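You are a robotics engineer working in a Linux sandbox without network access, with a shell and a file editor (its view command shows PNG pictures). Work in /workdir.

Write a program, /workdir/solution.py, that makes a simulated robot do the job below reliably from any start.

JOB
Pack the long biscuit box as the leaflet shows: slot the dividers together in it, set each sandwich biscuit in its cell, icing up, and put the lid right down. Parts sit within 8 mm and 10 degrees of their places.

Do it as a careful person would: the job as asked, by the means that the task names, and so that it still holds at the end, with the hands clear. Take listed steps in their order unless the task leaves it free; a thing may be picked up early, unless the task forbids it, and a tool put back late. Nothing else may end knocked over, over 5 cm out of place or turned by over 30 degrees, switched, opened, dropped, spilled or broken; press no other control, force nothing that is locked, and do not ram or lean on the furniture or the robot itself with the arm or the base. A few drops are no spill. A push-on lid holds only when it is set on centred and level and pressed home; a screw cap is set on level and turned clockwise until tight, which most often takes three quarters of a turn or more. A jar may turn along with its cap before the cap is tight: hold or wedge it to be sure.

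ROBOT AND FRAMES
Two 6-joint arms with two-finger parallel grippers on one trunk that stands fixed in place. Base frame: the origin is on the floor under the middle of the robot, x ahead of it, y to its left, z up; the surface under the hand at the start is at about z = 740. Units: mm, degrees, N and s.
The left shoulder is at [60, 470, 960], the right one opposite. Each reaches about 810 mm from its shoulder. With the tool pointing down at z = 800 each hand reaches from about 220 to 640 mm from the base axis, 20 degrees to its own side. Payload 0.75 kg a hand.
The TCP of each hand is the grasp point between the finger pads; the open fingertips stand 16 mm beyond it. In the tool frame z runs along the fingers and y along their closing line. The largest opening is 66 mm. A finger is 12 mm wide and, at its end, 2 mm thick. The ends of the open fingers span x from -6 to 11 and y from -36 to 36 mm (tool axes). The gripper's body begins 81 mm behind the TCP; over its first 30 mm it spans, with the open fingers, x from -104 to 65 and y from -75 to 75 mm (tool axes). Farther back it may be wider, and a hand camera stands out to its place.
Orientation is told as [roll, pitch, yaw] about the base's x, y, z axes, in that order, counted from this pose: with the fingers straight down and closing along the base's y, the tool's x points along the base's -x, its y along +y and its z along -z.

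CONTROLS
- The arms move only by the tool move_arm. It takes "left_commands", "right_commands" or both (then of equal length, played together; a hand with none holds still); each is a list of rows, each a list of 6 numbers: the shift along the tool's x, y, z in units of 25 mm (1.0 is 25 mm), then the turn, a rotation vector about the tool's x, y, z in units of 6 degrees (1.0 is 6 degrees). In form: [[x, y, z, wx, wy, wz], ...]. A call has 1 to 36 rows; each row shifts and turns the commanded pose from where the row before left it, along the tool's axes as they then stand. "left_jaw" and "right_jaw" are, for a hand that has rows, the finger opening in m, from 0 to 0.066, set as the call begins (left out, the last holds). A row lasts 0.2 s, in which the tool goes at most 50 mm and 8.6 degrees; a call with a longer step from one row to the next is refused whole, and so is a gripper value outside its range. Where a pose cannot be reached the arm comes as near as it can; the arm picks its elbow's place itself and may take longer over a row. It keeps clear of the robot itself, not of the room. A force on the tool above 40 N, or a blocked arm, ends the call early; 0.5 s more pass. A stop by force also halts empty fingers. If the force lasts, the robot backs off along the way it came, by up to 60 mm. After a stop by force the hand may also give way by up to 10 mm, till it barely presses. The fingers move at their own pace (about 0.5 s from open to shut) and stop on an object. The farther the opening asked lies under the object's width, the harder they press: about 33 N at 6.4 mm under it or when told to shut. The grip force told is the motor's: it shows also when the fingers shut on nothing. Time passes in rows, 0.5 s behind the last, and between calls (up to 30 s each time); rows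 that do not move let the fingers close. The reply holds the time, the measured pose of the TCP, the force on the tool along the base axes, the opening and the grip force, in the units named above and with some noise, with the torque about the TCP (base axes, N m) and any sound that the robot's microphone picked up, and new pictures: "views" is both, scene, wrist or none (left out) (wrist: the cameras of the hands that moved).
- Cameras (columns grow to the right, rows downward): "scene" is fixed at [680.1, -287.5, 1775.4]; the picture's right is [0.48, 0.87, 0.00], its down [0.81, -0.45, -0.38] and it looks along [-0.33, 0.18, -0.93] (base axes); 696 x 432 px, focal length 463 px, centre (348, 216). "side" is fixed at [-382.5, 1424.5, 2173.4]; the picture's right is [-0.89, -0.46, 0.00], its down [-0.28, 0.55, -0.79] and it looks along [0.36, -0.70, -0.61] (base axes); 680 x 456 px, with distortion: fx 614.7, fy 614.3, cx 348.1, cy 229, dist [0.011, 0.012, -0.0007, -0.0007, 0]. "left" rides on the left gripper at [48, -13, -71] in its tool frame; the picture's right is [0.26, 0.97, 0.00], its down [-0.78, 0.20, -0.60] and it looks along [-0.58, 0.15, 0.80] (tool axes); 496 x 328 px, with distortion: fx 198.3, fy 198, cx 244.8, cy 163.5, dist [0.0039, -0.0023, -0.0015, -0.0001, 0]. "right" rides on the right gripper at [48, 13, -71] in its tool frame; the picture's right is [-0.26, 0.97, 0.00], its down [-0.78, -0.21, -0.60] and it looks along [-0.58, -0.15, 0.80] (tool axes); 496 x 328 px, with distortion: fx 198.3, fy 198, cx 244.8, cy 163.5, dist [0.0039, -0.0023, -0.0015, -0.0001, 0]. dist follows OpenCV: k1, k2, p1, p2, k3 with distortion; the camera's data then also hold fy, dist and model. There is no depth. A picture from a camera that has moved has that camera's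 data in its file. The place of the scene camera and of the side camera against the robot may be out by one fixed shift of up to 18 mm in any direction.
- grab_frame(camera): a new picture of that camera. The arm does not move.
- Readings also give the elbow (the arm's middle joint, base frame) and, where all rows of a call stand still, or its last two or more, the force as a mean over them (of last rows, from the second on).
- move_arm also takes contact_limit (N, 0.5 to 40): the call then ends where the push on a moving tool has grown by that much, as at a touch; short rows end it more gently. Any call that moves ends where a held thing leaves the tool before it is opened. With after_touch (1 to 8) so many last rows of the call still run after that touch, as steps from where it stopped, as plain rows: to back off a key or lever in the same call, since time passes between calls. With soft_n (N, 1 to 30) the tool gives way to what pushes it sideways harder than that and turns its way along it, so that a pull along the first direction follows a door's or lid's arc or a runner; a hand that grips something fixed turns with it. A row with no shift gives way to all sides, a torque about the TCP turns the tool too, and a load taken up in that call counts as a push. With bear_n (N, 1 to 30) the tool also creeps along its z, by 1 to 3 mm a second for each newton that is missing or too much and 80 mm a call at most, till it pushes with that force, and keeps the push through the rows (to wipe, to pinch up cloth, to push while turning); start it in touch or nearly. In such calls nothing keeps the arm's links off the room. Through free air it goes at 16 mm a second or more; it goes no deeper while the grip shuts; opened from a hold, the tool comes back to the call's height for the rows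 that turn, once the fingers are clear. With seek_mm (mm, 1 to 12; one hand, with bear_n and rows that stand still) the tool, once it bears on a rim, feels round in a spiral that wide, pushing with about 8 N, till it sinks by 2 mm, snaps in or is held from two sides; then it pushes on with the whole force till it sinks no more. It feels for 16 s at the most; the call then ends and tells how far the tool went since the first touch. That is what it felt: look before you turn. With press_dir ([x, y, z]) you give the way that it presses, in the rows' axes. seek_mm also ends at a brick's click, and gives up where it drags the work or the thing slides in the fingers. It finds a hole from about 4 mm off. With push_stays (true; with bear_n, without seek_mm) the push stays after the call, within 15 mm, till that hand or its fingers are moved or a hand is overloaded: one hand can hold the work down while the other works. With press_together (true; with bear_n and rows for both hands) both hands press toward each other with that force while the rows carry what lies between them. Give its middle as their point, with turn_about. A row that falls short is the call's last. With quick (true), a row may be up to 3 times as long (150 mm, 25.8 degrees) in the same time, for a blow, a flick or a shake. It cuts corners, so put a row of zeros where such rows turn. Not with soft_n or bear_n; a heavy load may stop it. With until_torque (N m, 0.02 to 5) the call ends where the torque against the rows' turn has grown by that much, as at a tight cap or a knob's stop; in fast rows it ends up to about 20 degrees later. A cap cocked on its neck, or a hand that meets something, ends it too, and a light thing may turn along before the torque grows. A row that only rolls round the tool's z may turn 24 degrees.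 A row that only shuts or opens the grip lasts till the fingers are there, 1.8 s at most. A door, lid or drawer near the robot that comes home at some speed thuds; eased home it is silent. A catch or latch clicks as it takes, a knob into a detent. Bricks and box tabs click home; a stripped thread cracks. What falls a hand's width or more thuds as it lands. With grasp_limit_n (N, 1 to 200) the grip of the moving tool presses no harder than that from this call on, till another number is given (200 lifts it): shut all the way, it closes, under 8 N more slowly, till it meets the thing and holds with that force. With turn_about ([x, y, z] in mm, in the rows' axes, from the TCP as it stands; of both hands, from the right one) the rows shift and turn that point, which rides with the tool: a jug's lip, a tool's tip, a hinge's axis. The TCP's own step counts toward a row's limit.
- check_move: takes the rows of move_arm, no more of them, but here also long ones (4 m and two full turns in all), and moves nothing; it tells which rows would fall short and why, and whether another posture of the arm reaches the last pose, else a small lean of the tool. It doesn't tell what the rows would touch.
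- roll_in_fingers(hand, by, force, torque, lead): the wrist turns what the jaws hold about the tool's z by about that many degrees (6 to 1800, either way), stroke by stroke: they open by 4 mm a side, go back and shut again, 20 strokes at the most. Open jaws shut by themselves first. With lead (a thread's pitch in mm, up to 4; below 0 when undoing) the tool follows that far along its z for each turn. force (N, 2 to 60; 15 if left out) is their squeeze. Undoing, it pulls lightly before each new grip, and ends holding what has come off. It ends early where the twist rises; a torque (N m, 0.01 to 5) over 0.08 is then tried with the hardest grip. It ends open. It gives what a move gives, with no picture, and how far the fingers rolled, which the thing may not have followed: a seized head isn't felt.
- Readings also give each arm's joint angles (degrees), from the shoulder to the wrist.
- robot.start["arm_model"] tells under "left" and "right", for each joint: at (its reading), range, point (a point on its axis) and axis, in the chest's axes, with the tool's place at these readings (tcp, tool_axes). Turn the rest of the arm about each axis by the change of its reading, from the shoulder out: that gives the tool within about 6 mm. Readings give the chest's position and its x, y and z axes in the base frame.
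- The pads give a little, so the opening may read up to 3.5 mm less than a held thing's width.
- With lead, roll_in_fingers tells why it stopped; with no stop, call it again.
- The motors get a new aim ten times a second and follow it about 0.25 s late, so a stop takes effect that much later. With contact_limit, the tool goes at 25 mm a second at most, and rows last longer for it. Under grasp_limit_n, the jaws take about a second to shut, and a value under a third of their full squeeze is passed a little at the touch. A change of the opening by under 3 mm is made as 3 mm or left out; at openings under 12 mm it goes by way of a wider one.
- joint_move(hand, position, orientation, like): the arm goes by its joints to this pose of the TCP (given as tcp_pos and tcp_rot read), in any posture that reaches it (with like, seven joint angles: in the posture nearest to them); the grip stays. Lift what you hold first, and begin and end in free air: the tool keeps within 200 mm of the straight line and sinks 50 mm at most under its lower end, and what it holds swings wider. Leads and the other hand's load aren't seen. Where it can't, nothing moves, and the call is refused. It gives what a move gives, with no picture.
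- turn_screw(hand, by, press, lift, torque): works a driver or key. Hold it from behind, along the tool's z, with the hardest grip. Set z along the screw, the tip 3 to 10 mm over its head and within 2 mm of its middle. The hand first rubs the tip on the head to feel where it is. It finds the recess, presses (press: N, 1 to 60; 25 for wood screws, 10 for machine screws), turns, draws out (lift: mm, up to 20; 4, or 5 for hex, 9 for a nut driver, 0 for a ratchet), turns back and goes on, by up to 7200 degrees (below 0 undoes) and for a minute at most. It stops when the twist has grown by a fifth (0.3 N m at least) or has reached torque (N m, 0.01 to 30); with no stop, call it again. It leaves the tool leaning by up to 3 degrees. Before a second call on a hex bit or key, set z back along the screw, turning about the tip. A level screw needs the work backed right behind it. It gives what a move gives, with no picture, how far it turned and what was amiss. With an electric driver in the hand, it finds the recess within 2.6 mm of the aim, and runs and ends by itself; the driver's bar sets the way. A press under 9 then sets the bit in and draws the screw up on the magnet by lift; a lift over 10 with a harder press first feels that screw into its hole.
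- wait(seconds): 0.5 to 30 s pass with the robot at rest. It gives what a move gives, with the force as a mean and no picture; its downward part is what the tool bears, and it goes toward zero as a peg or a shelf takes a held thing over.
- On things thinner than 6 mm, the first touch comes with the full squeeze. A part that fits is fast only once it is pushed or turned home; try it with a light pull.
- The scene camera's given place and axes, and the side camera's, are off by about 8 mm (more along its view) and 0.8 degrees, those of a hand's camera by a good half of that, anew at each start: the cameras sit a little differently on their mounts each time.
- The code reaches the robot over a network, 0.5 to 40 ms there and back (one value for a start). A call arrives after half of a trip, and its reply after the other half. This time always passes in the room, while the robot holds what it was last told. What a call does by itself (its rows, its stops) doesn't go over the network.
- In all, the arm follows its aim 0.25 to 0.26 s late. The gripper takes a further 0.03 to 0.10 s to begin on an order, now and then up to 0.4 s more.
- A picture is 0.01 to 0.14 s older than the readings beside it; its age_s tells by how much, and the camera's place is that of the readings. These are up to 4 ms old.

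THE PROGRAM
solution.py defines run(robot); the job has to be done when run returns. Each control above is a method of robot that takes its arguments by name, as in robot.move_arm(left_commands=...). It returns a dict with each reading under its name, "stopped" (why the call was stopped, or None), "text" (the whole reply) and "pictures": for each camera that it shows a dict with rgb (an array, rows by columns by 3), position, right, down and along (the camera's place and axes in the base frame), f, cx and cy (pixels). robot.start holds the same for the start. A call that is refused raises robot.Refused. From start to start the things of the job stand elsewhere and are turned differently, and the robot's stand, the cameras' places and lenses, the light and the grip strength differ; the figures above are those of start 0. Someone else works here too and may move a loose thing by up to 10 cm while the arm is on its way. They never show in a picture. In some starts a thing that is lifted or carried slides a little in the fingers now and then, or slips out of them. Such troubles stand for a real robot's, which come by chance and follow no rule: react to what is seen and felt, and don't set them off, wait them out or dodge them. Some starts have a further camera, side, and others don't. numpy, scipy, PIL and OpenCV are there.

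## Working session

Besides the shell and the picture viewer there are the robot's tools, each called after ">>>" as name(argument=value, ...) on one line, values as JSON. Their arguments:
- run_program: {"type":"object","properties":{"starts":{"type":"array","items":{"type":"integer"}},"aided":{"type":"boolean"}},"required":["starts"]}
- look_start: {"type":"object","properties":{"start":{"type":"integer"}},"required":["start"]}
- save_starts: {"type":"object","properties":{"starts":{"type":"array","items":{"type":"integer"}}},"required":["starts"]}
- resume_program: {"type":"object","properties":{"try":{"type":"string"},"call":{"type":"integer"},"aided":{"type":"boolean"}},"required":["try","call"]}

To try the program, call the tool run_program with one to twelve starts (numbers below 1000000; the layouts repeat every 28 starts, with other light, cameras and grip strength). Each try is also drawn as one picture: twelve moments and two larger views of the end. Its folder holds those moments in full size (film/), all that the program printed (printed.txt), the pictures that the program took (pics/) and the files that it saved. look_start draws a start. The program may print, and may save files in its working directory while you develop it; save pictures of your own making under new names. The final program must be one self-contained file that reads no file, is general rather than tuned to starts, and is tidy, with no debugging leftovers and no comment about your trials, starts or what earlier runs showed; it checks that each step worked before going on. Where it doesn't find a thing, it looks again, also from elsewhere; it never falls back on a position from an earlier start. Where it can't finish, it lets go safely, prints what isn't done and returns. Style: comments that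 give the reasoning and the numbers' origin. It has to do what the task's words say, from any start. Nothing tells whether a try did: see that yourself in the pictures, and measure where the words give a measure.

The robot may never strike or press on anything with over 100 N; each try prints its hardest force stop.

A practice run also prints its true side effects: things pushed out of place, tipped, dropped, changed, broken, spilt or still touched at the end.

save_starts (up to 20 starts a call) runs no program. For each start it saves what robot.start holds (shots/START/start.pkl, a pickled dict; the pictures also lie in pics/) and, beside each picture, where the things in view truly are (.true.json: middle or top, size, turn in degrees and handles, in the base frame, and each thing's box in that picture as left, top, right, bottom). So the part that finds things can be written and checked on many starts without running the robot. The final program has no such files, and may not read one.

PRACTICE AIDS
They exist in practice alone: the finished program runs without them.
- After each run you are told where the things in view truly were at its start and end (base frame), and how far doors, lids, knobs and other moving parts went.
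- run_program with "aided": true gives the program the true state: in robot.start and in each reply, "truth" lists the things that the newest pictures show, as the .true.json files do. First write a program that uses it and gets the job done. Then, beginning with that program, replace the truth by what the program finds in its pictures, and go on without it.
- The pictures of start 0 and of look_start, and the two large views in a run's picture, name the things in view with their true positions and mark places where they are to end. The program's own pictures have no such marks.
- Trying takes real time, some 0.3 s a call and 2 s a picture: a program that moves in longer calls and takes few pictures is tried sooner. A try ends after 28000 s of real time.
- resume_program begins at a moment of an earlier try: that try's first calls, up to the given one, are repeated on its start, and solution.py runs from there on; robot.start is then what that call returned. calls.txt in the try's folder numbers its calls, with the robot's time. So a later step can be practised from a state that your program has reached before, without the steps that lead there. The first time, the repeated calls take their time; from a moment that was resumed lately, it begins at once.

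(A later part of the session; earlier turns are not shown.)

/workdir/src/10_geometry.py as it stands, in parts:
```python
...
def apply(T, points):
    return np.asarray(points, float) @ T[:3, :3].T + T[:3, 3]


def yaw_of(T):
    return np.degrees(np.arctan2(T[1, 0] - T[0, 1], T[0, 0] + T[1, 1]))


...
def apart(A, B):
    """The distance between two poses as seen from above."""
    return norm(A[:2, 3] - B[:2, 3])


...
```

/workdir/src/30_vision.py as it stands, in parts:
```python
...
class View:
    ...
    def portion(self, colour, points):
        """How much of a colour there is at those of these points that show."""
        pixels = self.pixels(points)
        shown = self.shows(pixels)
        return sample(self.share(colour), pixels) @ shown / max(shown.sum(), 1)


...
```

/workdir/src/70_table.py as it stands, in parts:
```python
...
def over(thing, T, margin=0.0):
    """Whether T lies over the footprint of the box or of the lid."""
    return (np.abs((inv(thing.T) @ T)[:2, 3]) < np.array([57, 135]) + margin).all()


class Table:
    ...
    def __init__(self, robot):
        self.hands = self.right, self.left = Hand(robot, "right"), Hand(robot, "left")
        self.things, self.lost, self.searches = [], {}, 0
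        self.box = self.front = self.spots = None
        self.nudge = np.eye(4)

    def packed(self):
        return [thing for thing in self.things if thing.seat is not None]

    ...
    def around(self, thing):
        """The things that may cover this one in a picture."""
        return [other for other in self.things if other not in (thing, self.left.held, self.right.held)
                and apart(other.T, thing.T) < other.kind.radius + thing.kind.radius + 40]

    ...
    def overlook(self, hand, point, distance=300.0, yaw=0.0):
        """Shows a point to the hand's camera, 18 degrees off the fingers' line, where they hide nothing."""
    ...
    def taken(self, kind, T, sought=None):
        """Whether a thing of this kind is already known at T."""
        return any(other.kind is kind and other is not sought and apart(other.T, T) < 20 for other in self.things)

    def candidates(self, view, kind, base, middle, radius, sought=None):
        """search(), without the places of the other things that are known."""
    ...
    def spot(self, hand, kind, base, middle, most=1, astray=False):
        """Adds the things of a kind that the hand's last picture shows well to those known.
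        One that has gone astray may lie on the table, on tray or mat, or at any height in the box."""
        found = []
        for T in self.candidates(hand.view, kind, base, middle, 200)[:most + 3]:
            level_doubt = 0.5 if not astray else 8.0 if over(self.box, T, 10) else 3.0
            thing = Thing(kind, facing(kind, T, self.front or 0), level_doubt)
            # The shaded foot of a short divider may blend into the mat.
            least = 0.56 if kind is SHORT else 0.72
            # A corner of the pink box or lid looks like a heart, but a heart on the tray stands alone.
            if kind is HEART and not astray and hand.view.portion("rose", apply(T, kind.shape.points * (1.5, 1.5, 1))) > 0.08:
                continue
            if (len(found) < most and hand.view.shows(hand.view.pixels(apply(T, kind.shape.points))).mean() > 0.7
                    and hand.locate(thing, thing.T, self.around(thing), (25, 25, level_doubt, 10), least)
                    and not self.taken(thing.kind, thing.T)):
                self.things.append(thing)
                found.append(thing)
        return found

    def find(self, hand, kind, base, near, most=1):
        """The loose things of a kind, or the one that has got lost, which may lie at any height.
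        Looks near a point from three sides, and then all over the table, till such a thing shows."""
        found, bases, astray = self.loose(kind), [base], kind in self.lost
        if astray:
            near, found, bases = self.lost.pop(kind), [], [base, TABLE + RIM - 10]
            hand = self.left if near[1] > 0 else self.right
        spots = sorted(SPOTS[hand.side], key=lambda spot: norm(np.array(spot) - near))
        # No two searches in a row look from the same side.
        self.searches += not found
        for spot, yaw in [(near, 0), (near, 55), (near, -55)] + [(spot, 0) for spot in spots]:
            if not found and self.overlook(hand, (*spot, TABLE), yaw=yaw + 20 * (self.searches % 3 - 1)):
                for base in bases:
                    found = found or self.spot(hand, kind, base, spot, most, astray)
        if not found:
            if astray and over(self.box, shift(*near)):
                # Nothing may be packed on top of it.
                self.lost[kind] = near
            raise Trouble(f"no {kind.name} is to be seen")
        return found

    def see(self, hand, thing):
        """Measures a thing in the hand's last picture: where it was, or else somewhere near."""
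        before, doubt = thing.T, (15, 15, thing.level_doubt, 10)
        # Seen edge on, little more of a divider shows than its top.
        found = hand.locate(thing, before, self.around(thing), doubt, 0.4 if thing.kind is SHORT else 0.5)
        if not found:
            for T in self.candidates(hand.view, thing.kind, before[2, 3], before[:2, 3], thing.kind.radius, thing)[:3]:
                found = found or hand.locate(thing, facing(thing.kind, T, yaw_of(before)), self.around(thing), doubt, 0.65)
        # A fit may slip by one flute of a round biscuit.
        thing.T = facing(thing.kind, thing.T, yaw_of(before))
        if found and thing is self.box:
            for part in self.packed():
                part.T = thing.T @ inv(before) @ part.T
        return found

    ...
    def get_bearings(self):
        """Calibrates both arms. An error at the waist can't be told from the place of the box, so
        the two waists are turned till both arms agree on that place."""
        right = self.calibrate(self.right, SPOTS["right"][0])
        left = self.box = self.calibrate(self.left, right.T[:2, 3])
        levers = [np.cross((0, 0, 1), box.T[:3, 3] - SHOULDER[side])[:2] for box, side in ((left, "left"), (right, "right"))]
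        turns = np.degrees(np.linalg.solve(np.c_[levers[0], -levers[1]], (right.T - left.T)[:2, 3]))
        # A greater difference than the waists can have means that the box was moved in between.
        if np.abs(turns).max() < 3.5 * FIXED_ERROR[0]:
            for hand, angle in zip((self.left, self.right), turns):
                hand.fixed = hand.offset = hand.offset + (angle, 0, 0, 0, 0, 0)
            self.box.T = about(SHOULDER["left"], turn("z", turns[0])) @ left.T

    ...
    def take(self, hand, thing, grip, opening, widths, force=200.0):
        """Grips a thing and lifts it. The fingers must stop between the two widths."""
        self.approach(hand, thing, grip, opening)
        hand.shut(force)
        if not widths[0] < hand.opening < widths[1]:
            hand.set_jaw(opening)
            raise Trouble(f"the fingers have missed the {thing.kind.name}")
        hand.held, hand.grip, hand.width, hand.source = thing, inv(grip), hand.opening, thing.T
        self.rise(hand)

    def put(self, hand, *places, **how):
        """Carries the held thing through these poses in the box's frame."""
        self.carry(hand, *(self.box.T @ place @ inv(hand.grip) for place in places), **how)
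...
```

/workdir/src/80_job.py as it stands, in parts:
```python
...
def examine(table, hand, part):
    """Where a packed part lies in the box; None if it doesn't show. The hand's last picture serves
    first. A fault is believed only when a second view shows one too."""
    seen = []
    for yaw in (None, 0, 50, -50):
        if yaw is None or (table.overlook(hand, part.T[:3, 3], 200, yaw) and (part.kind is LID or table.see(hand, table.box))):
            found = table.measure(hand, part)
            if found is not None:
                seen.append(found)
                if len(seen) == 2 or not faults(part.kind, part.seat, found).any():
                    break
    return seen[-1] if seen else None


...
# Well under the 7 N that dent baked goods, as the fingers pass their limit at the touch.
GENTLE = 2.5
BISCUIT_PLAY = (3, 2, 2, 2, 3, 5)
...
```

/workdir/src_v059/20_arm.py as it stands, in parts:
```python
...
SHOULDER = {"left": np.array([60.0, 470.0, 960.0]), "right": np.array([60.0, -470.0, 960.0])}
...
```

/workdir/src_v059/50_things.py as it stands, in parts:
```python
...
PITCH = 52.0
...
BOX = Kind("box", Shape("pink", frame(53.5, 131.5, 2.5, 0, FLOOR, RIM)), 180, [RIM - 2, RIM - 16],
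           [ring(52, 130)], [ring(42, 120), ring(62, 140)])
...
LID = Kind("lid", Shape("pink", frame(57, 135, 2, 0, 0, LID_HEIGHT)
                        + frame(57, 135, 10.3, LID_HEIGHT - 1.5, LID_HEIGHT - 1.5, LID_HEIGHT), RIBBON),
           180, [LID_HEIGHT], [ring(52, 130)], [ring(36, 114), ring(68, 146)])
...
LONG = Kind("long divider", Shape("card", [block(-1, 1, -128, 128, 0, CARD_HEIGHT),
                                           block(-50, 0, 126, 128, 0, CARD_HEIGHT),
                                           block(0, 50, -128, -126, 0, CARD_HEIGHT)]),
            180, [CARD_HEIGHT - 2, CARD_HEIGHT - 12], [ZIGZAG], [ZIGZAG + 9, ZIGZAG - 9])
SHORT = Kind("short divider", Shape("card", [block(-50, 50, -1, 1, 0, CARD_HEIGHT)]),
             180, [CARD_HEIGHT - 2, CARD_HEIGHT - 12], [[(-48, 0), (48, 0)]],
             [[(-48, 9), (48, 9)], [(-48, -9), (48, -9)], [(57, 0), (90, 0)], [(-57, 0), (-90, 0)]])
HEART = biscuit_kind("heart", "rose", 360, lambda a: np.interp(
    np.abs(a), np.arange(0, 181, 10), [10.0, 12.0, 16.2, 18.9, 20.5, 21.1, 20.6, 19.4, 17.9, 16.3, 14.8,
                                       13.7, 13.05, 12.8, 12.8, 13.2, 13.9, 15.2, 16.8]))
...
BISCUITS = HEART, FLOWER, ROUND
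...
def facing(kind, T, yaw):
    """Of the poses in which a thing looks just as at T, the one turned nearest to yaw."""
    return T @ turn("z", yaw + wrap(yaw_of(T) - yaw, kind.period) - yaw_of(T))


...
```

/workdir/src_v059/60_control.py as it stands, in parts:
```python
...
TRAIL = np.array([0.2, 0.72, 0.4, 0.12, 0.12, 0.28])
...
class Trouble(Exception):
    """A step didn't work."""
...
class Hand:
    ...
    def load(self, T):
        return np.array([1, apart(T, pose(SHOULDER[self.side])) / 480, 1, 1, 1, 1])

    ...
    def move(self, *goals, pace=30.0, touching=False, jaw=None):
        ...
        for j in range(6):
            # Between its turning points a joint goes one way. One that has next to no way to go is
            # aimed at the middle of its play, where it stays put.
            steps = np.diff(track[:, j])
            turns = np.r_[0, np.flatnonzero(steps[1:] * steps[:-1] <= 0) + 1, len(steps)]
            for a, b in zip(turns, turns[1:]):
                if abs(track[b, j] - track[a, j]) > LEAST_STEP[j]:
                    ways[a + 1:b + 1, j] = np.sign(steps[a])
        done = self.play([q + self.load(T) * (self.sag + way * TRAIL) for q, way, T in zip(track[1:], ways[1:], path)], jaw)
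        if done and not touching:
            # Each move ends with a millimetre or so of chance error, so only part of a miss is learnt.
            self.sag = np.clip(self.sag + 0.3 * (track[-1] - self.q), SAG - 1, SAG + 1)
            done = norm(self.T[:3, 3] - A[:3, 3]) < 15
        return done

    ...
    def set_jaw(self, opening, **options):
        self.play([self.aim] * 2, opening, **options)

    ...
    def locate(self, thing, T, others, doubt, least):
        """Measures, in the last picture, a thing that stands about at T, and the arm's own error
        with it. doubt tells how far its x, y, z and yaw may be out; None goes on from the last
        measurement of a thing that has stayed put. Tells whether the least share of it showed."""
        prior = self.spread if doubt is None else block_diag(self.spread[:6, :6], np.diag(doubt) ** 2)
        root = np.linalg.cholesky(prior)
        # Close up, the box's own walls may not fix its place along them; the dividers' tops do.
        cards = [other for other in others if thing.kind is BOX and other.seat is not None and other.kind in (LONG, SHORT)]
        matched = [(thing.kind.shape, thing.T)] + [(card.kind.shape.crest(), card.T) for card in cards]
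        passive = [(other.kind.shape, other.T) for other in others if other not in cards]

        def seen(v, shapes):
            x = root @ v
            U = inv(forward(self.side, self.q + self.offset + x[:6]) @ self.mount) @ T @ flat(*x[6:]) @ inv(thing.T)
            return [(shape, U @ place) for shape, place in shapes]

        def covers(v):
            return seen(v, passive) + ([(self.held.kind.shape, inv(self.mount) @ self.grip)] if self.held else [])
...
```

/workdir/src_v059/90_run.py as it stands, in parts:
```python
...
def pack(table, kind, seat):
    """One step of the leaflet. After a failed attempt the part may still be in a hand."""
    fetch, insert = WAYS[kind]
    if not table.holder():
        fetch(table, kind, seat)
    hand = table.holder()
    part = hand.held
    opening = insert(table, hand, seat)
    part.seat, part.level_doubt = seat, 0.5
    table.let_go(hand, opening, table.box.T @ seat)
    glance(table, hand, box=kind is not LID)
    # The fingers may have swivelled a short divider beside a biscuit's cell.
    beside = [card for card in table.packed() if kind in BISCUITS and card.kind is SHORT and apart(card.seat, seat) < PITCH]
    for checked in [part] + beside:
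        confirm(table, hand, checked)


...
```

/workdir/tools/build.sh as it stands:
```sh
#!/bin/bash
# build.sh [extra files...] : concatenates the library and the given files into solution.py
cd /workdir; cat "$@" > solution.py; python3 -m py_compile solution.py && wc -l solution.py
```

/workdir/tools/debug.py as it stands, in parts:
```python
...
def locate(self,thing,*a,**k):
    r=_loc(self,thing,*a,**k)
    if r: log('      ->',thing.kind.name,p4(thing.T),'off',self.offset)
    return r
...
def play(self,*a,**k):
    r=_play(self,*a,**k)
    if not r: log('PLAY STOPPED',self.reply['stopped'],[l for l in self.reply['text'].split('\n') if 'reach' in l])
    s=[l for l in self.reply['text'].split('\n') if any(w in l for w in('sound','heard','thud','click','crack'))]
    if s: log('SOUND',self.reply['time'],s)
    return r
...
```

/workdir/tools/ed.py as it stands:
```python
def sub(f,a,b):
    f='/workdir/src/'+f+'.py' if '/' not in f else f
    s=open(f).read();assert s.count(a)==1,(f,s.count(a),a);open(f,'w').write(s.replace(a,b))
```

```bash
cd /workdir && cp -r src src_v065 && cat src/50_things.py && awk 'length>122{print FILENAME": "FNR": "length}' src/*.py; cat tools/debug.py
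```

```text
# ---------------------------------------------------------------------------------------------
# The things, as measured in the hands' cameras. Each has its origin under its middle, with z up,
# y along the box and x toward the box's back.
# ---------------------------------------------------------------------------------------------

RIM, FLOOR = 34.4, 3.6
CARD_HEIGHT = 26.0
PITCH = 52.0
LID_HEIGHT = 18.5
BISCUIT_HEIGHT = 20.5
MAT, TRAY = TABLE + 6, TABLE + 4


def frame(half_width, half_length, breadth, bottom, inner_bottom, top):
    """Four mitred walls."""
    corners = [(1, 1), (1, -1), (-1, -1), (-1, 1)]
    return [np.array([(sx * (half_width - inward), sy * (half_length - inward), z)
                      for sx, sy in (corners[i], corners[i - 1])
                      for inward, z in ((0, bottom), (0, top), (breadth, inner_bottom), (breadth, top))])
            for i in range(4)]


def ring(half_width, half_length):
    return [(sx * half_width, sy * half_length) for sx, sy in ((1, 1), (1, -1), (-1, -1), (-1, 1), (1, 1))]


class Kind:
    """What one sort of thing looks like, and the turn (period) that leaves it the same.

    For search(), its colour shows at the heights levels along the lines on, and not along the
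    lines off.
    """

    def __init__(self, name, shape, period, levels, on, off):
        self.name, self.shape, self.period = name, shape, period
        self.levels, self.on, self.off = levels, on, off
        self.radius = norm(shape.corners[:, :2]).max()


def biscuit_kind(name, colour, period, radius):
    """A biscuit is known by its icing, whose radius is given over the angle from the back."""
    angles = np.arange(-177.5, 180, 5)
    rim = np.c_[np.cos(np.radians(angles)), np.sin(np.radians(angles)), 0 * angles] * radius(angles)[:, None]
    tangents = np.roll(rim, -1, axis=0) - np.roll(rim, 1, axis=0)
    tangents /= norm(tangents)[:, None]
    # The baked part stands out by 1.3 mm round the icing, whose rim lies 1 mm under its top.
    body = np.vstack([1.07 * rim[::6], 1.07 * rim[::6] + (0, 0, BISCUIT_HEIGHT)])
    rim[:, 2] = BISCUIT_HEIGHT - 1
    shape = Contour(colour, body, rim, tangents, rim + np.cross((0, 0, 1), tangents), dome=1.9)
    loop = np.vstack([rim, rim[:1]])[:, :2]
    return Kind(name, shape, period, [BISCUIT_HEIGHT], [0.4 * loop, 0.75 * loop], [1.35 * loop])


BOX = Kind("box", Shape("pink", frame(53.5, 131.5, 2.5, 0, FLOOR, RIM)), 180, [RIM - 2, RIM - 16],
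           [ring(52, 130)], [ring(42, 120), ring(62, 140)])
RIBBON = [block(-57, 57, -8, 8, LID_HEIGHT, LID_HEIGHT + 1), block(-19, 19, -25, 25, LID_HEIGHT, LID_HEIGHT + 15)]
LID = Kind("lid", Shape("pink", frame(57, 135, 2, 0, 0, LID_HEIGHT)
                        + frame(57, 135, 10.3, LID_HEIGHT - 1.5, LID_HEIGHT - 1.5, LID_HEIGHT), RIBBON),
           180, [LID_HEIGHT], [ring(52, 130)], [ring(36, 114), ring(68, 146)])
ZIGZAG = np.array([(-50, 127), (0, 127), (0, -127), (50, -127)])
LONG = Kind("long divider", Shape("card", [block(-1, 1, -128, 128, 0, CARD_HEIGHT),
                                           block(-50, 0, 126, 128, 0, CARD_HEIGHT),
                                           block(0, 50, -128, -126, 0, CARD_HEIGHT)]),
            180, [CARD_HEIGHT - 2, CARD_HEIGHT - 12], [ZIGZAG], [ZIGZAG + 9, ZIGZAG - 9])
SHORT = Kind("short divider", Shape("card", [block(-50, 50, -1, 1, 0, CARD_HEIGHT)]),
             180, [CARD_HEIGHT - 2, CARD_HEIGHT - 12], [[(-48, 0), (48, 0)]],
             [[(-48, 9), (48, 9)], [(-48, -9), (48, -9)], [(57, 0), (90, 0)], [(-57, 0), (-90, 0)]])
HEART = biscuit_kind("heart", "rose", 360, lambda a: np.interp(
    np.abs(a), np.arange(0, 181, 10), [10.0, 12.0, 16.2, 18.9, 20.5, 21.1, 20.6, 19.4, 17.9, 16.3, 14.8,
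                                       13.7, 13.05, 12.8, 12.8, 13.2, 13.9, 15.2, 16.8]))
FLOWER = biscuit_kind("flower", "green", 60, lambda a: 14.65 + 3.55 * np.abs(np.sin(np.radians(3 * a))) ** 1.4)
ROUND = biscuit_kind("round biscuit", "lilac", 30, lambda a: 17.4 + 0.33 * np.cos(np.radians(12 * a)))
BISCUITS = HEART, FLOWER, ROUND


def breadth(kind, tool):
    """The width of a thing along the closing line of a tool pose on it."""
    return np.ptp(apply(inv(tool), kind.shape.corners)[:, 1])


class Thing:
    """A thing at the pose T, whose height may be out by level_doubt. Once packed, it has a seat."""

    def __init__(self, kind, T, level_doubt=0.5):
        self.kind, self.T, self.level_doubt, self.seat = kind, T, level_doubt, None


def facing(kind, T, yaw):
    """Of the poses in which a thing looks just as at T, the one turned nearest to yaw."""
    return T @ turn("z", yaw + wrap(yaw_of(T) - yaw, kind.period) - yaw_of(T))


def search(view, kind, base, middle, radius, grid=2.0):
    """Likely poses of a kind of thing that stands on the level base, the best first.

    The picture is laid flat at each of the kind's levels. Only over the thing's footprint does
    its colour show at all of them, and that map is matched with the footprint at every turn.
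    """
    half = int((kind.radius + 45) / grid)
    steps = np.arange(-2 * (half + int(radius / grid)), 2 * (half + int(radius / grid)) + 1) * grid / 2
    x, y = np.meshgrid(middle[0] + steps, middle[1] + steps, indexing="ij")
    pixels = [view.pixels(np.stack([x, y, 0 * x + base + z], axis=-1)) for z in kind.levels]
    seen = np.all([view.shows(p) for p in pixels], axis=0).astype(np.float32)
    colour = np.min([sample(view.share(kind.shape.colour), p) for p in pixels], axis=0) * seen
    slack = 3 if kind.radius < 30 else 5
    maps = cv2.dilate(colour, np.ones((slack, slack), np.uint8))[::2, ::2], colour[::2, ::2]
    seen = np.ascontiguousarray(seen[::2, ::2])
    yaws = np.arange(0, kind.period, min(np.degrees(4.0 / kind.radius), 10)) - kind.period / 2
    best, best_yaw = -1.0, 0.0
    for yaw in yaws:
        means = []
        for lines, image in zip((kind.on, kind.off), maps):
            stencil = np.zeros((2 * half + 1, 2 * half + 1), np.float32)
            cv2.polylines(stencil, [np.round((np.array(line) @ turn("z", yaw)[:2, :2].T / grid + half)[:, ::-1])
                                    .astype(np.int32) for line in lines], False, 1.0)
            total, visible = (cv2.matchTemplate(np.ascontiguousarray(m), stencil / stencil.sum(), cv2.TM_CCORR)
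                              for m in (image * seen, seen))
            # A thing that is partly out of sight is judged by the part that shows.
            means.append(total / np.maximum(visible, 0.6))
        score = means[0] - 1.5 * means[1]
        best, best_yaw = np.maximum(best, score), np.where(score > best, yaw, best_yaw)
    peaks = np.argwhere((best == cv2.dilate(best, np.ones((21, 21), np.uint8))) & (best > 0.15))
    found = [(best[i, j], flat(x[2 * (i + half), 0], y[0, 2 * (j + half)], base, best_yaw[i, j])) for i, j in peaks]
    return sorted(found, key=lambda f: -f[0])

src/60_control.py: 136: 124
src/60_control.py: 214: 123
src/70_table.py: 145: 126
src/70_table.py: 182: 123
src/70_table.py: 216: 125
src/80_job.py: 22: 127
src/90_run.py: 36: 124

# ---- debug ----
import pickle, os, sys, time
np.set_printoptions(suppress=True,precision=2,linewidth=200)
_fit=fit_outline;DBG=dict(n=0,tag='',ims={},on=True)
def _draw(view,placed,others,label,sc=1.5):
    im=cv2.resize((255*(view.rgb[...,::-1]/255)**.8).astype(np.uint8),None,fx=sc,fy=sc,interpolation=cv2.INTER_CUBIC)
    for i,(s,T) in enumerate(placed):
        p,t=s.outline(view,T,others+placed[:i]+placed[i+1:])
        if not len(p): continue
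        px,out=normals(view,T,p,t);off,cl=find_edges(view,s.colour,px,out,2)
        for (u,v),o,c in zip(px,off,cl): cv2.circle(im,(int((u+.5)*sc),int((v+.5)*sc)),1,(0,255,0) if c>.25 and abs(o)<1 else (255,0,0),-1)
    im=im[::-1,::-1].copy();cv2.putText(im,label,(4,18),0,.55,(0,255,255),1);return im
_LOG=open('log.txt','w');_robot=[None]
def log(*a): print(*a,file=_LOG,flush=True)
def fit_outline(view,place,sigma,others=lambda x:[],reaches=(12,6,3,2),start=None):
    f=_fit(view,place,sigma,others,reaches,start);pl=place(f.x)
    if pl[0][0].colour!='dark':
        DBG['n']+=1;name=[k.name for k in globals().values() if isinstance(k,Kind) and k.shape is pl[0][0]]
        label=f"{DBG['n']} {sys._getframe(1).f_code.co_name} {name[0] if name else ''} m{f.matched} s{f.share:.2f}"
        log('   fit',label,'pic',DBG.get('pic'),'' if len(f.x)==10 else f.x)
        DBG['ims'][DBG['n']]=cv2.imencode('.jpg',_draw(view,pl,others(f.x),label),[1,85])[1]
    return f
_look=Hand.look
def look(self):
    v=_look(self);DBG['pic']=DBG.get('pic',0)+1
    DBG.setdefault('looks',[]).append(dict(side=self.side,q=self.q,offset=self.offset,mount=self.mount,opening=self.opening,grip=self.grip,held=self.held and self.held.kind.name,time=self.reply.get('time'),truth=self.reply.get('truth'),
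        picture={k:(cv2.imencode('.png',np.asarray(x,np.uint8))[1] if k=='rgb' else x) for k,x in self.reply['pictures'][self.side].items()}))
    log(f"look {DBG['pic']} {self.side} t={self.reply.get('time')} open {self.opening} sq {self.squeeze}",p4(self.T@shift(z=TIP)@DOWN));return v
Hand.look=look
_loc=Hand.locate
def locate(self,thing,*a,**k):
    r=_loc(self,thing,*a,**k)
    if r: log('      ->',thing.kind.name,p4(thing.T),'off',self.offset)
    return r
Hand.locate=locate
_play=Hand.play
def play(self,*a,**k):
    r=_play(self,*a,**k)
    if not r: log('PLAY STOPPED',self.reply['stopped'],[l for l in self.reply['text'].split('\n') if 'reach' in l])
    s=[l for l in self.reply['text'].split('\n') if any(w in l for w in('sound','heard','thud','click','crack'))]
    if s: log('SOUND',self.reply['time'],s)
    return r
Hand.play=play
_move=Hand.move
def move(self,*goals,**k):
    q0,T0,lag=self.q,self.T,np.c_[self.sag,TRAIL];r=_move(self,*goals,**k);g=goals[-1]
    DBG.setdefault('moves',[]).append(dict(side=self.side,q0=q0,q=self.q,aim=self.aim,want=joints(self.side,g)-self.offset,lag=lag,k=k,T0=T0,T=self.T,goal=g,held=self.held and self.held.kind.name,by=sys._getframe(1).f_code.co_name))
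    tip=lambda T:apply(T,(0,0,TIP))
    log('      mv',self.side[0],'by',tip(g)-tip(T0),'err',tip(self.T)-tip(g),'str',round(stretch(self.side,g)),'sag',self.sag);return r
Hand.move=move
_shut=Hand.shut
def shut(self,*a,**k):
    _shut(self,*a,**k);log('shut',self.side,self.opening,self.reply[self.side+'_grip_force'],a,p4(self.T@shift(z=TIP)@DOWN))
Hand.shut=shut
_insp=Table.inspect
def inspect(self,hand,*a,**k):
    g=hand.grip;r=_insp(self,hand,*a,**k);log('   IN BOX' if k.get('box',True) else '   LOW',hand.held.kind.name,p4(r))
    DBG.setdefault('insp',[]).append(dict(pic=DBG['pic'],kind=hand.held.kind.name,box=self.box.T,prior=g,grip=hand.grip,T=hand.T,found=r,low=not k.get('box',True),source=hand.source,parts=[(p.kind.name,p.T) for p in self.packed()]));return r
Table.inspect=inspect
_meas=Table.measure
def measure(self,hand,part,*a,**k):
    r=_meas(self,hand,part,*a,**k);log('   MEASURED',part.kind.name,None if r is None else p4(inv(part.seat)@r));return r
Table.measure=measure
_ti=Trouble.__init__
def ti(self,*a): log('TROUBLE',*a);_ti(self,*a)
Trouble.__init__=ti
def p4(T):
    y=yaw_of(T);l=unstep(turn('z',-y)@T);return f'[{T[0,3]:.1f} {T[1,3]:.1f} {T[2,3]:.1f}] yaw {y:.2f} tilt {l[3]:.2f} {l[4]:.2f}'
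_run=run
def run(robot):
    try: _run(robot)
    except Exception:
        import traceback;log(traceback.format_exc());print(traceback.format_exc()[-600:])
    finally: pickle.dump(DBG,open('dbg.pkl','wb'))
if hasattr(Hand,'nip'):
    _nip=Hand.nip;_sj=Hand.set_jaw;_wt=Hand.wait;TR=[None]
    def sj(self,o,**k):
        _sj(self,o,**k)
        if TR[0] is not None: TR[0].append(f"|{o:.1f}{'!' if self.reply['stopped'] else ''}>{self.opening}/{self.squeeze}")
    def wt(self,s):
        _wt(self,s)
        if TR[0] is not None: TR[0].append(f"{self.opening}/{self.squeeze}")
    def nip(self,w,wide):
        TR[0]=[];r=_nip(self,w,wide);log('nip',self.side[0],f'{w:.1f}',r,' '.join(TR[0]));TR[0]=None;return r
    Hand.nip,Hand.set_jaw,Hand.wait=nip,sj,wt
```

```bash
cd /workdir && cat src/10_geometry.py src/20_arm.py src/30_vision.py src/40_hand.py
```

```text
"""Packs the long biscuit box: the dividers, ten biscuits and the lid, in the leaflet's order.

The parts have a millimetre or two of play, while the arms' readings are out by several millimetres
and degrees. So all is measured with the hands' cameras, by laying a model of each thing on the
picture, and a held part is measured against the box in the same picture just before it goes in.
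Every step is checked afterwards, and one that didn't work is done again.
"""

import contextlib
import copy
import itertools

import cv2
import numpy as np
from scipy.linalg import block_diag
from scipy.spatial import ConvexHull
from scipy.spatial.transform import Rotation

# ---------------------------------------------------------------------------------------------
# Poses are 4 x 4 matrices, lengths are in mm and angles in degrees.
# ---------------------------------------------------------------------------------------------

TABLE = 740.0


def pose(position=(0, 0, 0), rotation=None):
    T = np.eye(4)
    T[:3, 3] = position
    if rotation is not None:
        T[:3, :3] = rotation
    return T


def turn(axis, degrees):
    """A turn about the axis 'x', 'y' or 'z'."""
    c, s = np.cos(np.radians(degrees)), np.sin(np.radians(degrees))
    i, j = {"x": (1, 2), "y": (2, 0), "z": (0, 1)}[axis]
    T = np.eye(4)
    T[i, i], T[i, j], T[j, i], T[j, j] = c, -s, s, c
    return T


def shift(x=0.0, y=0.0, z=0.0):
    return pose((x, y, z))


def flat(x, y, z, yaw):
    """The pose of a thing that stands upright."""
    return shift(x, y, z) @ turn("z", yaw)


def step(v):
    """A shift v[:3] together with a rotation vector v[3:]."""
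    return pose(v[:3], cv2.Rodrigues(np.radians(np.array(v[3:], float)))[0])


def about(point, T):
    """The turn T, made about a point."""
    return pose(point) @ T @ inv(pose(point))


def unstep(T):
    return np.r_[T[:3, 3], Rotation.from_matrix(T[:3, :3]).as_rotvec(degrees=True)]


def inv(T):
    return pose(-T[:3, :3].T @ T[:3, 3], T[:3, :3].T)


def apply(T, points):
    return np.asarray(points, float) @ T[:3, :3].T + T[:3, 3]


def yaw_of(T):
    return np.degrees(np.arctan2(T[1, 0] - T[0, 1], T[0, 0] + T[1, 1]))


def tilt_of(T):
    return np.degrees(np.arccos(np.clip(T[2, 2], -1, 1)))


def wrap(angle, period=360.0):
    return (angle + period / 2) % period - period / 2


def norm(v):
    return np.linalg.norm(v, axis=-1)


def apart(A, B):
    """The distance between two poses as seen from above."""
    return norm(A[:2, 3] - B[:2, 3])


# Fingers straight down and closing along y, the hand's camera on the robot's side.
DOWN = np.diag([-1.0, 1.0, -1.0, 1.0])

# ---------------------------------------------------------------------------------------------
# The arm, from robot.start["arm_model"]: waist, shoulder, elbow and a three-axis wrist.
# ---------------------------------------------------------------------------------------------

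SHOULDER = {"left": np.array([60.0, 470.0, 960.0]), "right": np.array([60.0, -470.0, 960.0])}
UPPER_ARM = np.hypot(59.55, 300.0)
ELBOW_CRANK = np.degrees(np.arctan2(59.55, 300.0))
FOREARM = 300.0
WRIST_TO_TCP = 199.8


def forward(side, q):
    return (pose(SHOULDER[side]) @ turn("z", q[0]) @ turn("y", q[1]) @ shift(59.55, 0, 300.0)
            @ turn("y", q[2]) @ shift(z=FOREARM) @ turn("z", q[3]) @ turn("y", q[4])
            @ turn("z", q[5]) @ shift(z=WRIST_TO_TCP))


def stretch(side, T):
    """The distance from the shoulder to the wrist; the arm is straight at 606."""
    return norm(T[:3, 3] - WRIST_TO_TCP * T[:3, 2] - SHOULDER[side])


def joints(side, T):
    """The joint angles for a tool pose, elbow up; beyond reach, those of the straight arm."""
    wrist = T[:3, 3] - WRIST_TO_TCP * T[:3, 2] - SHOULDER[side]
    d = np.clip(norm(wrist), 100.0, UPPER_ARM + FOREARM - 0.01)
    waist = np.degrees(np.arctan2(wrist[1], wrist[0]))
    lean = np.degrees(np.arctan2(norm(wrist[:2]), wrist[2]))
    upper = lean - np.degrees(np.arccos((UPPER_ARM ** 2 + d * d - FOREARM ** 2) / (2 * UPPER_ARM * d)))
    fore = lean + np.degrees(np.arccos((FOREARM ** 2 + d * d - UPPER_ARM ** 2) / (2 * FOREARM * d)))
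    M = (turn("z", waist) @ turn("y", fore)).T @ T
    hand = np.degrees([np.arctan2(M[1, 2], M[0, 2]), np.arccos(np.clip(M[2, 2], -1, 1)),
                       np.arctan2(M[2, 1], -M[2, 0])])
    return np.r_[waist, upper - ELBOW_CRANK, fore - upper + ELBOW_CRANK, hand]

# ---------------------------------------------------------------------------------------------
# Seeing: a thing is located by laying its model's outline on the colour edges in a picture.
# ---------------------------------------------------------------------------------------------


def ramp(value, low, high):
    return np.clip((value - low) / (high - low), 0, 1)


def colour_share(rgb, colour):
    """How surely (0 to 1) each pixel has this colour.

    Log ratios of the channels don't change with shade. In (log R/G, log B/G) the materials lie
    at: pink card (0.45, 0.08), wood (0.3, -0.45), gold floor (0.27, -0.65), white card (0, -0.05),
    mat (-0.28, 0.16), green icing (-0.3, -0.2), lilac icing (0.15, 0.33), rose icing (0.42, 0.15).
    """
    lit = rgb.max(axis=-1)
    if colour == "dark":
        return 1 - ramp(np.log(lit + 4), np.log(35), np.log(130))
    red = np.log((rgb[..., 0] + 4) / (rgb[..., 1] + 4))
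    blue = np.log((rgb[..., 2] + 4) / (rgb[..., 1] + 4))
    if colour in ("pink", "rose"):
        # In glare the red channel clips first; the blue one still tells how much red there was.
        red = np.where(rgb[..., 0] > 248, np.maximum(red, 3.5 * blue), red)
    if colour == "pink":
        return ramp(red + blue, -0.05, 0.4) * ramp(red - blue, -0.05, 0.1)
    if colour == "rose":
        return ramp(red + 1.5 * blue, -0.05, 0.45) * ramp(red - blue, -0.05, 0.1)
    if colour == "lilac":
        return ramp(blue + 0.6 * red, 0.02, 0.3) * ramp(red - blue, 0.28, 0.1)
    if colour == "green":
        return ramp(-red - 0.25 * blue, -0.03, 0.25) * ramp(blue, 0.08, -0.02)
    if colour == "wood":
        return ramp(blue, -0.12, -0.28) * ramp(red, 0.0, 0.1)
    # White card; its shaded faces pick up some colour from the gold floor or from the mat.
    return (ramp(red - blue, 0.7, 0.3) * ramp(red - blue, -0.35, -0.05) * ramp(red + blue, 0.35, 0.1)
            * ramp(lit, 20, 50))


class View:
    """One picture, its lens, and the pose T of the camera."""

    def __init__(self, picture):
        self.rgb = np.asarray(picture["rgb"], np.float32)
        self.smooth = cv2.GaussianBlur(self.rgb, (0, 0), 0.6)
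        self.size = np.array(self.rgb.shape[1::-1])
        self.f = np.array([picture["f"], picture.get("fy", picture["f"])], float)
        self.centre = np.array([picture["cx"], picture["cy"]], float) - 0.5
        self.dist = np.array(picture.get("dist", np.zeros(5)), float)
        axes = np.array([picture["right"], picture["down"], picture["along"]], float).T
        self.T = pose(picture["position"], Rotation.from_matrix(axes).as_matrix())
        self.hidden = np.zeros(self.rgb.shape[:2], np.float32)
        self.shares = {}

    def bend(self, xy):
        k1, k2, p1, p2, k3 = self.dist
        x, y = xy[..., 0], xy[..., 1]
        r2 = np.minimum(x * x + y * y, 4.0)
        radial = r2 * (k1 + r2 * (k2 + r2 * k3))
        return np.stack([x * radial + 2 * p1 * x * y + p2 * (r2 + 2 * x * x),
                         y * radial + 2 * p2 * x * y + p1 * (r2 + 2 * y * y)], axis=-1)

    def project(self, points):
        """Pixels of points given in the camera's frame; those behind it land far outside."""
        xy = np.clip(points[..., :2] / np.maximum(points[..., 2:], 1.0), -30, 30)
        pixels = (xy + self.bend(xy)) * self.f + self.centre
        return np.where(points[..., 2:] > 1.0, pixels, -9999.0)

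    def rays(self, pixels):
        xy = (np.asarray(pixels, float) - self.centre) / self.f
        xy = xy - self.bend(xy)
        return np.concatenate([xy, np.ones_like(xy[..., :1])], axis=-1)

    def pixels(self, points):
        return self.project(apply(inv(self.T), points))

    def share(self, colour):
        if colour not in self.shares:
            self.shares[colour] = colour_share(self.smooth, colour).astype(np.float32)
        return self.shares[colour]

    def shows(self, pixels, margin=2):
        inside = ((pixels > margin) & (pixels < self.size - 1 - margin)).all(axis=-1)
        return inside & (sample(self.hidden, pixels) < 0.01)

    def portion(self, colour, points):
        """How much of a colour there is at those of these points that show."""
        pixels = self.pixels(points)
        shown = self.shows(pixels)
        return sample(self.share(colour), pixels) @ shown / max(shown.sum(), 1)


def sample(image, pixels):
    """Bilinear samples of an image at any array of pixels."""
    spots = np.asarray(pixels, np.float32).reshape(-1, 2)
    grid = np.zeros((len(spots) // 1024 + 1, 1024, 2), np.float32)
    grid.reshape(-1, 2)[:len(spots)] = spots
    values = cv2.remap(image, grid, None, cv2.INTER_LINEAR, borderMode=cv2.BORDER_REPLICATE)
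    values = values.reshape((-1,) + image.shape[2:])[:len(spots)]
    return values.reshape(np.shape(pixels)[:-1] + image.shape[2:])


def block(x0, x1, y0, y1, z0, z1):
    return np.array(list(itertools.product((x0, x1), (y0, y1), (z0, z1))), float)


class Shape:
    """A union of convex solids of one colour, with points and tangents along its sharp edges.
    Its trimmings are further solids, which only block the view."""

    def __init__(self, colour, solids, trimmings=(), spacing=3.0):
        self.colour = colour
        self.corners = np.vstack(solids)
        self.planes = [np.unique(ConvexHull(corners).equations.round(5), axis=0) for corners in (*solids, *trimmings)]
        points, tangents = [], []
        for corners in solids:
            hull = ConvexHull(corners)
            for face, others in enumerate(hull.neighbors):
                for k, other in enumerate(others):
                    if face < other and hull.equations[face, :3] @ hull.equations[other, :3] < 0.99:
                        a, b = corners[np.delete(hull.simplices[face], k)]
                        count = max(1, int(norm(b - a) / spacing))
                        points += [a + (b - a) * (i + 0.5) / count for i in range(count)]
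                        tangents += [(b - a) / norm(b - a)] * count
        self.points, self.tangents = np.array(points), np.array(tangents)

    def crest(self):
        """The same shape, with only its top edges to be matched."""
        shape, top = copy.copy(self), self.points[:, 2] > self.corners[:, 2].max() - 0.1
        shape.points, shape.tangents = self.points[top], self.tangents[top]
        return shape

    def depth(self, T, rays):
        """The depth at which each of a camera's rays hits the shape posed at T before it."""
        eye, rays = inv(T)[:3, 3], rays @ T[:3, :3]
        nearest = np.full(len(rays), np.inf)
        for planes in self.planes:
            rate = planes[:, :3] @ rays.T
            rate[np.abs(rate) < 1e-9] = 1e-9
            reach = -(planes[:, :3] @ eye + planes[:, 3])[:, None] / rate
            enters = np.where(rate < 0, reach, -np.inf).max(axis=0)
            leaves = np.where(rate > 0, reach, np.inf).min(axis=0)
            nearest = np.where((enters < leaves) & (enters > 0), np.minimum(enters, nearest), nearest)
        return nearest

    def outline(self, view, T, others=()):
        """Edge points where the shape stands out against another colour in this view.

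        T and the poses in others, a list of (shape, pose), are in the camera's frame. Each
        tangent is signed so that normals() points away from the shape.
        """
        keep = view.shows(view.project(apply(T, self.points)))
        points, tangents = self.points[keep], self.tangents[keep]
        pixels, out = normals(view, T, points, tangents)
        depth = apply(T, points)[:, 2]
        beside = [view.rays(pixels + side * 0.3 * out) for side in (1, -1)]
        own = [self.depth(T, rays) for rays in beside]
        sign = np.where(own[0] > own[1], 1.0, -1.0)
        keep = (np.minimum(*own) > depth - 4) & (np.minimum(*own) < depth + 4) & (np.maximum(*own) > depth + 4)
        points, tangents = points[keep], (tangents * sign[:, None])[keep]
        return self.in_the_clear(view, T, points, tangents, [(self, T), *others])

    def in_the_clear(self, view, T, points, tangents, others, backed=False):
        """Drops the points that something covers and, unless they are backed by another colour,
        those that lie before the shape's own."""
        pixels, out = normals(view, T, points, tangents)
        depth = apply(T, points)[:, 2]
        keep = view.shows(pixels)
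        outside, inside = view.rays(pixels + 2.0 * out), view.rays(pixels - 1.0 * out)
        behind, alike = np.full(len(points), np.inf), np.zeros(len(points), bool)
        for shape, U in others:
            hit = shape.depth(U, outside)
            if U is not T:
                keep &= np.minimum(hit, shape.depth(U, inside)) > depth - 3
            alike = np.where(hit < behind, {shape.colour, self.colour} in ({self.colour}, {"pink", "rose"}), alike)
            behind = np.minimum(hit, behind)
        keep &= backed | ~alike
        return points[keep], tangents[keep]


def normals(view, T, points, tangents):
    pixels = view.project(apply(T, points))
    along = view.project(apply(T, points + 0.2 * tangents)) - pixels
    along /= np.maximum(norm(along), 1e-9)[:, None]
    return pixels, np.stack([along[:, 1], -along[:, 0]], axis=-1)


def find_edges(view, colour, pixels, out, reach):
    """How far along each normal the colour ends (pixels), and how clearly (0 to 1)."""
    t = np.arange(-reach - 3, reach + 3.01, 0.5)
    along = out[:, ::-1] * (-1, 1)
    spots = (pixels[:, None, None] + t[:, None, None] * out[:, None, None]
             + np.array([-1.0, 0.0, 1.0])[:, None] * along[:, None, None])
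    share = sample(view.share(colour), spots).mean(axis=2)
    free = view.shows(spots[:, :, 1], 0)
    drop = (share[:, 3:-9] - share[:, 9:-3]) * free[:, 3:-9] * free[:, 9:-3]
    best = (drop * (1 - 0.4 * (t[6:-6] / reach) ** 2)).argmax(axis=1)
    rows = np.arange(len(pixels))
    clear = drop[rows, best]
    # The colour share leans toward the brighter side of an edge; the steepest change of the
    # raw colour nearby doesn't.
    rgb = sample(view.rgb, spots).mean(axis=2)
    near = rgb[rows[:, None], best[:, None] + np.arange(1, 12)]
    change = near[:, 2:4].mean(axis=1) - near[:, 7:9].mean(axis=1)
    slope = ((near[:, :-2] - near[:, 2:]) * change[:, None]).sum(axis=2)
    peak = slope[:, 1:-1].argmax(axis=1) + 1
    a, b, c = (slope[rows, peak + k] for k in (-1, 0, 1))
    fine = np.clip(0.5 * (a - c) / np.minimum(a - 2 * b + c, -1e-6), -0.7, 0.7)
    return t[best + 6] + 0.5 * (peak - 4 + fine), clear


class Fit:
    """The outcome of fit_outline."""

    def __init__(self, x, information, matched, expected):
        self.x, self.information = x, information
        self.matched, self.share = matched, matched / max(expected, 1)


def fit_outline(view, place, sigma, others=lambda x: [], reaches=(12, 6, 3, 2), start=None):
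    """Finds the parameters x that lay the outlines of place(x) on the picture's edges.

    place(x) lists (shape, pose in the camera's frame), and others(x) what else may be in the
    way; x is expected within sigma of zero.
    The search narrows through reaches (pixels), and stray edges are weighted out.
    """
    sigma = np.asarray(sigma, float)
    x = np.zeros(len(sigma)) if start is None else np.array(start, float)
    information, matched, expected = np.zeros((len(x), len(x))), 0, 0
    for reach in reaches:
        placed = place(x)
        found, expected = [], 0
        for i, (shape, T) in enumerate(placed):
            points, tangents = shape.outline(view, T, others(x) + placed[:i] + placed[i + 1:])
            pixels, out = normals(view, T, points, tangents)
            offset, clear = find_edges(view, shape.colour, pixels, out, reach)
            good = clear > 0.25
            found.append((points[good], out[good], (pixels + offset[:, None] * out)[good], clear[good]))
            expected += len(points)
        trust = np.concatenate([f[3] for f in found])
        if len(trust) < 6:
            return Fit(x, information * 0, 0, expected)

        def misses(v):
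            return np.concatenate([((view.project(apply(T, points)) - edge) * out).sum(axis=1)
                                   for (_, T), (points, out, edge, _) in zip(place(v), found)])

        for scale in (reach / 2, reach / 4, reach / 6):
            miss = misses(x)
            J = np.stack([(misses(x + 0.01 * e) - miss) / 0.01 for e in np.eye(len(x))], axis=1)
            # Neighbouring points share their errors, so each counts as if it were 1 px uncertain.
            weight = trust / (1 + (miss / max(scale, 0.5)) ** 2) ** 2
            information = J.T @ (J * weight[:, None])
            x = x - np.linalg.solve(information + np.diag(sigma ** -2.0),
                                    J.T @ (weight * miss) + x / sigma ** 2)
        matched = int((np.abs(misses(x)) < 1.0).sum())
    return Fit(x, information, matched, expected)


class Contour(Shape):
    """A shape whose outline is given point by point, each with a point inside the shape."""

    def __init__(self, colour, solid, points, tangents, insides, dome=0.0):
        super().__init__(colour, [solid], spacing=100.0)
        self.points, self.tangents, self.insides, self.dome = points, tangents, insides, dome

    def outline(self, view, T, others=()):
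        pixels, out = normals(view, T, self.points, self.tangents)
        sign = np.sign(((pixels - view.project(apply(T, self.insides))) * out).sum(axis=1))[:, None]
        # On the near side, the icing's edge lies before the biscuit's own baked flank.
        backed = np.isfinite(self.depth(T, view.rays(pixels + 6 * sign * out)))
        # Seen from the side, a domed top shows its near edge lower and its far edge higher.
        eye = inv(T)[:3, 3] - self.points.mean(axis=0)
        points = self.points + np.outer((self.insides - self.points) @ eye / norm(eye), (0, 0, self.dome))
        return self.in_the_clear(view, T, points, self.tangents * sign, others, backed)

# ---------------------------------------------------------------------------------------------
# The hand. Its finger was triangulated in the hand's camera at several openings: a wedge with a
# knuckle behind it. y counts outward from half the opening.
# ---------------------------------------------------------------------------------------------

TIP = 18.7
WEDGE = np.array([(x, y, z) for xs, ys, z in (((-3.4, 6.7), (0.15, 1.35), TIP),
                                              ((-19.9, 16.8), (4.45, 21.9), -30.0))
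                  for x in xs for y in ys])
KNUCKLE = np.array([(x, y, z) for x, z in ((14.4, -29.4), (24.3, -42.3), (26.3, -49), (14.8, -66.5),
                                           (-21, -30), (-21, -75)) for y in (5.1, 26.1)])


def on_finger(points, side, opening):
    return (np.asarray(points) + (0, opening / 2, 0)) * (1, side, 1)


def finger(side, opening):
    """The three edges round a fingertip that the hand's camera sees against the background."""
    wedge = on_finger(WEDGE, side, opening)
    points, tangents = [], []
    for a, b, parts in ((0, 4, np.linspace(0.03, 0.6, 16)), (3, 7, np.linspace(0.03, 0.5, 16)),
                        (0, 2, np.linspace(0.25, 0.75, 4))):
        points += [wedge[a] + (wedge[b] - wedge[a]) * part for part in parts]
        tangents += [(wedge[b] - wedge[a]) / norm(wedge[b] - wedge[a])] * len(parts)
    return Contour("dark", wedge, np.array(points), np.array(tangents), wedge.mean(axis=0))


def hide_fingers(view, mount, opening):
    """Marks the pixels that the hand's own fingers cover."""
    mask = np.zeros(view.rgb.shape[:2], np.uint8)
    for piece, side in itertools.product((WEDGE, KNUCKLE), (1, -1)):
        corners = apply(inv(mount), on_finger(piece, side, opening))
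        corners[:, 2] = np.maximum(corners[:, 2], 3.0)
        cv2.fillConvexPoly(mask, cv2.convexHull((view.project(corners) * 8).astype(np.int32)), 1, shift=3)
    view.hidden = cv2.dilate(mask, np.ones((3, 3), np.uint8)).astype(np.float32)


def find_mount(view, nominal, opening):
    """The camera's true pose in the tool's frame, from where the fingers show, and how well they fit.

    The mount is out by some 4 mm and half a degree, so the search starts from several places.
    """
    view.hidden[:] = 0
    fingers = [finger(side, opening) for side in (1, -1)]
    fits = [fit_outline(view, lambda x: [(f, inv(nominal @ step(x))) for f in fingers],
                        [4, 4, 5, 0.4, 0.4, 0.4], reaches=(12, 8, 4, 2, 2), start=start + (0, 0, 0, 0))
            for start in ((0, 0), (5, 0), (-5, 0), (0, 5), (0, -5))]
    best = max(fits, key=lambda fit: fit.matched)
    return nominal @ step(best.x), best.share
```

```bash
cd /workdir && cat > /tmp/e1.py <<'E'
exec(open('/workdir/tools/ed.py').read())
sub('50_things','''        self.kind, self.T, self.level_doubt, self.seat = kind, T, level_doubt, None
''','''        self.kind, self.T, self.level_doubt = kind, T, level_doubt
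        self.seat, self.misses = None, 0
''')
sub('70_table','''        self.things, self.lost, self.searches = [], {}, 0
''','''        self.things, self.likenesses, self.lost, self.searches = [], [], {}, 0
''')
sub('70_table','''        """Whether a thing of this kind is already known at T."""
        return any(other.kind is kind and other is not sought and apart(other.T, T) < 20 for other in self.things)
''','''        """Whether a thing of this kind, or a mere likeness of one, is already known at T."""
        return any(other.kind is kind and other is not sought and apart(other.T, T) < 20
                   for other in self.things + self.likenesses)
''')
sub('70_table','''            if kind is HEART and not astray and hand.view.portion("rose", apply(T, kind.shape.points * (1.5, 1.5, 1))) > 0.08:
                continue
''','''            surroundings = apply(T, kind.shape.points * (1.5, 1.5, 1))
            if kind is HEART and not astray and hand.view.portion("rose", surroundings) > 0.08:
                continue
''')
sub('70_table','''        if not found:
            if astray and over''','''        if not found:
            self.likenesses.clear()
            if astray and over''')
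sub('70_table','''            hand.set_jaw(opening)
            raise Trouble(f"the fingers have missed''','''            hand.set_jaw(opening)
            thing.misses += 1
            if thing.misses == 2 and thing.kind in BISCUITS and not over(self.box, thing.T, -12):
                # It is taken for a likeness, till a search finds nothing better.
                self.things.remove(thing)
                self.likenesses.append(thing)
            raise Trouble(f"the fingers have missed''')
sub('70_table','''            for T in self.candidates(hand.view, thing.kind, before[2, 3], before[:2, 3], thing.kind.radius, thing)[:3]:
                found = found or hand.locate(thing, facing(thing.kind, T, yaw_of(before)), self.around(thing), doubt, 0.65)
''','''            for T in self.candidates(hand.view, thing.kind, before[2, 3], before[:2, 3], thing.kind.radius, thing)[:3]:
                T = facing(thing.kind, T, yaw_of(before))
                found = found or hand.locate(thing, T, self.around(thing), doubt, 0.65)
''')
sub('70_table','''        levers = [np.cross((0, 0, 1), box.T[:3, 3] - SHOULDER[side])[:2] for box, side in ((left, "left"), (right, "right"))]
''','''        levers = [np.cross((0, 0, 1), box.T[:3, 3] - SHOULDER[side])[:2]
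                  for box, side in ((left, "left"), (right, "right"))]
''')
sub('60_control','''        done = self.play([q + self.load(T) * (self.sag + way * TRAIL) for q, way, T in zip(track[1:], ways[1:], path)], jaw)
''','''        aims = [q + self.load(T) * (self.sag + way * TRAIL) for q, way, T in zip(track[1:], ways[1:], path)]
        done = self.play(aims, jaw)
''')
sub('60_control','''        cards = [other for other in others if thing.kind is BOX and other.seat is not None and other.kind in (LONG, SHORT)]
''','''        cards = [other for other in others
                 if thing.kind is BOX and other.seat is not None and other.kind in (LONG, SHORT)]
''')
sub('80_job','''        if yaw is None or (table.overlook(hand, part.T[:3, 3], 200, yaw) and (part.kind is LID or table.see(hand, table.box))):
''','''        if yaw is None or (table.overlook(hand, part.T[:3, 3], 200, yaw)
                           and (part.kind is LID or table.see(hand, table.box))):
''')
sub('90_run','''    beside = [card for card in table.packed() if kind in BISCUITS and card.kind is SHORT and apart(card.seat, seat) < PITCH]
''','''    beside = [card for card in table.packed()
              if kind in BISCUITS and card.kind is SHORT and apart(card.seat, seat) < PITCH]
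''')
sub('80_job','GENTLE = 2.5','GENTLE = 1.0')
E
python3 /tmp/e1.py && awk 'length>120{print FILENAME": "FNR": "length}' src/*.py; tools/build.sh src/*.py tools/debug.py
```

```text
src/70_table.py: 340: 121
src/80_job.py: 70: 122
src/80_job.py: 246: 121
1699 solution.py
```

```bash
cd /workdir && grep -n "likenesses\|^GENTLE" src/*.py && sed -n 340p src/70_table.py && sed -n '70p;246p' src/80_job.py && ls runs | grep '^06[5-9]' && tools/build.sh src/*.py tools/debug.py
```

```text
src/70_table.py:41:        self.things, self.likenesses, self.lost, self.searches = [], [], {}, 0
src/70_table.py:118:                   for other in self.things + self.likenesses)
src/70_table.py:171:            self.likenesses.clear()
src/70_table.py:266:                self.likenesses.append(thing)
src/80_job.py:176:GENTLE = 1.0
        room = 2 * cv2.distanceTransform(np.pad(cv2.medianBlur(bare.astype(np.uint8), 5), 1), cv2.DIST_L2, 5)[1:-1, 1:-1]
              SHORT: [((lean / 20) ** 2, pinch(-22 + lean / 6, 0, CARD_HEIGHT - 7, 0, lean)) for lean in range(0, 46, 5)]}
            spots.append(((max(32 - room, 0) / 4) ** 2 + (max(far - 530, 0) / 30) ** 2 + (max(265 - x, 0) / 12) ** 2, S))
065_start118
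065_start123
065_start134
065_start135
065_start211
065_start92
1699 solution.py
```

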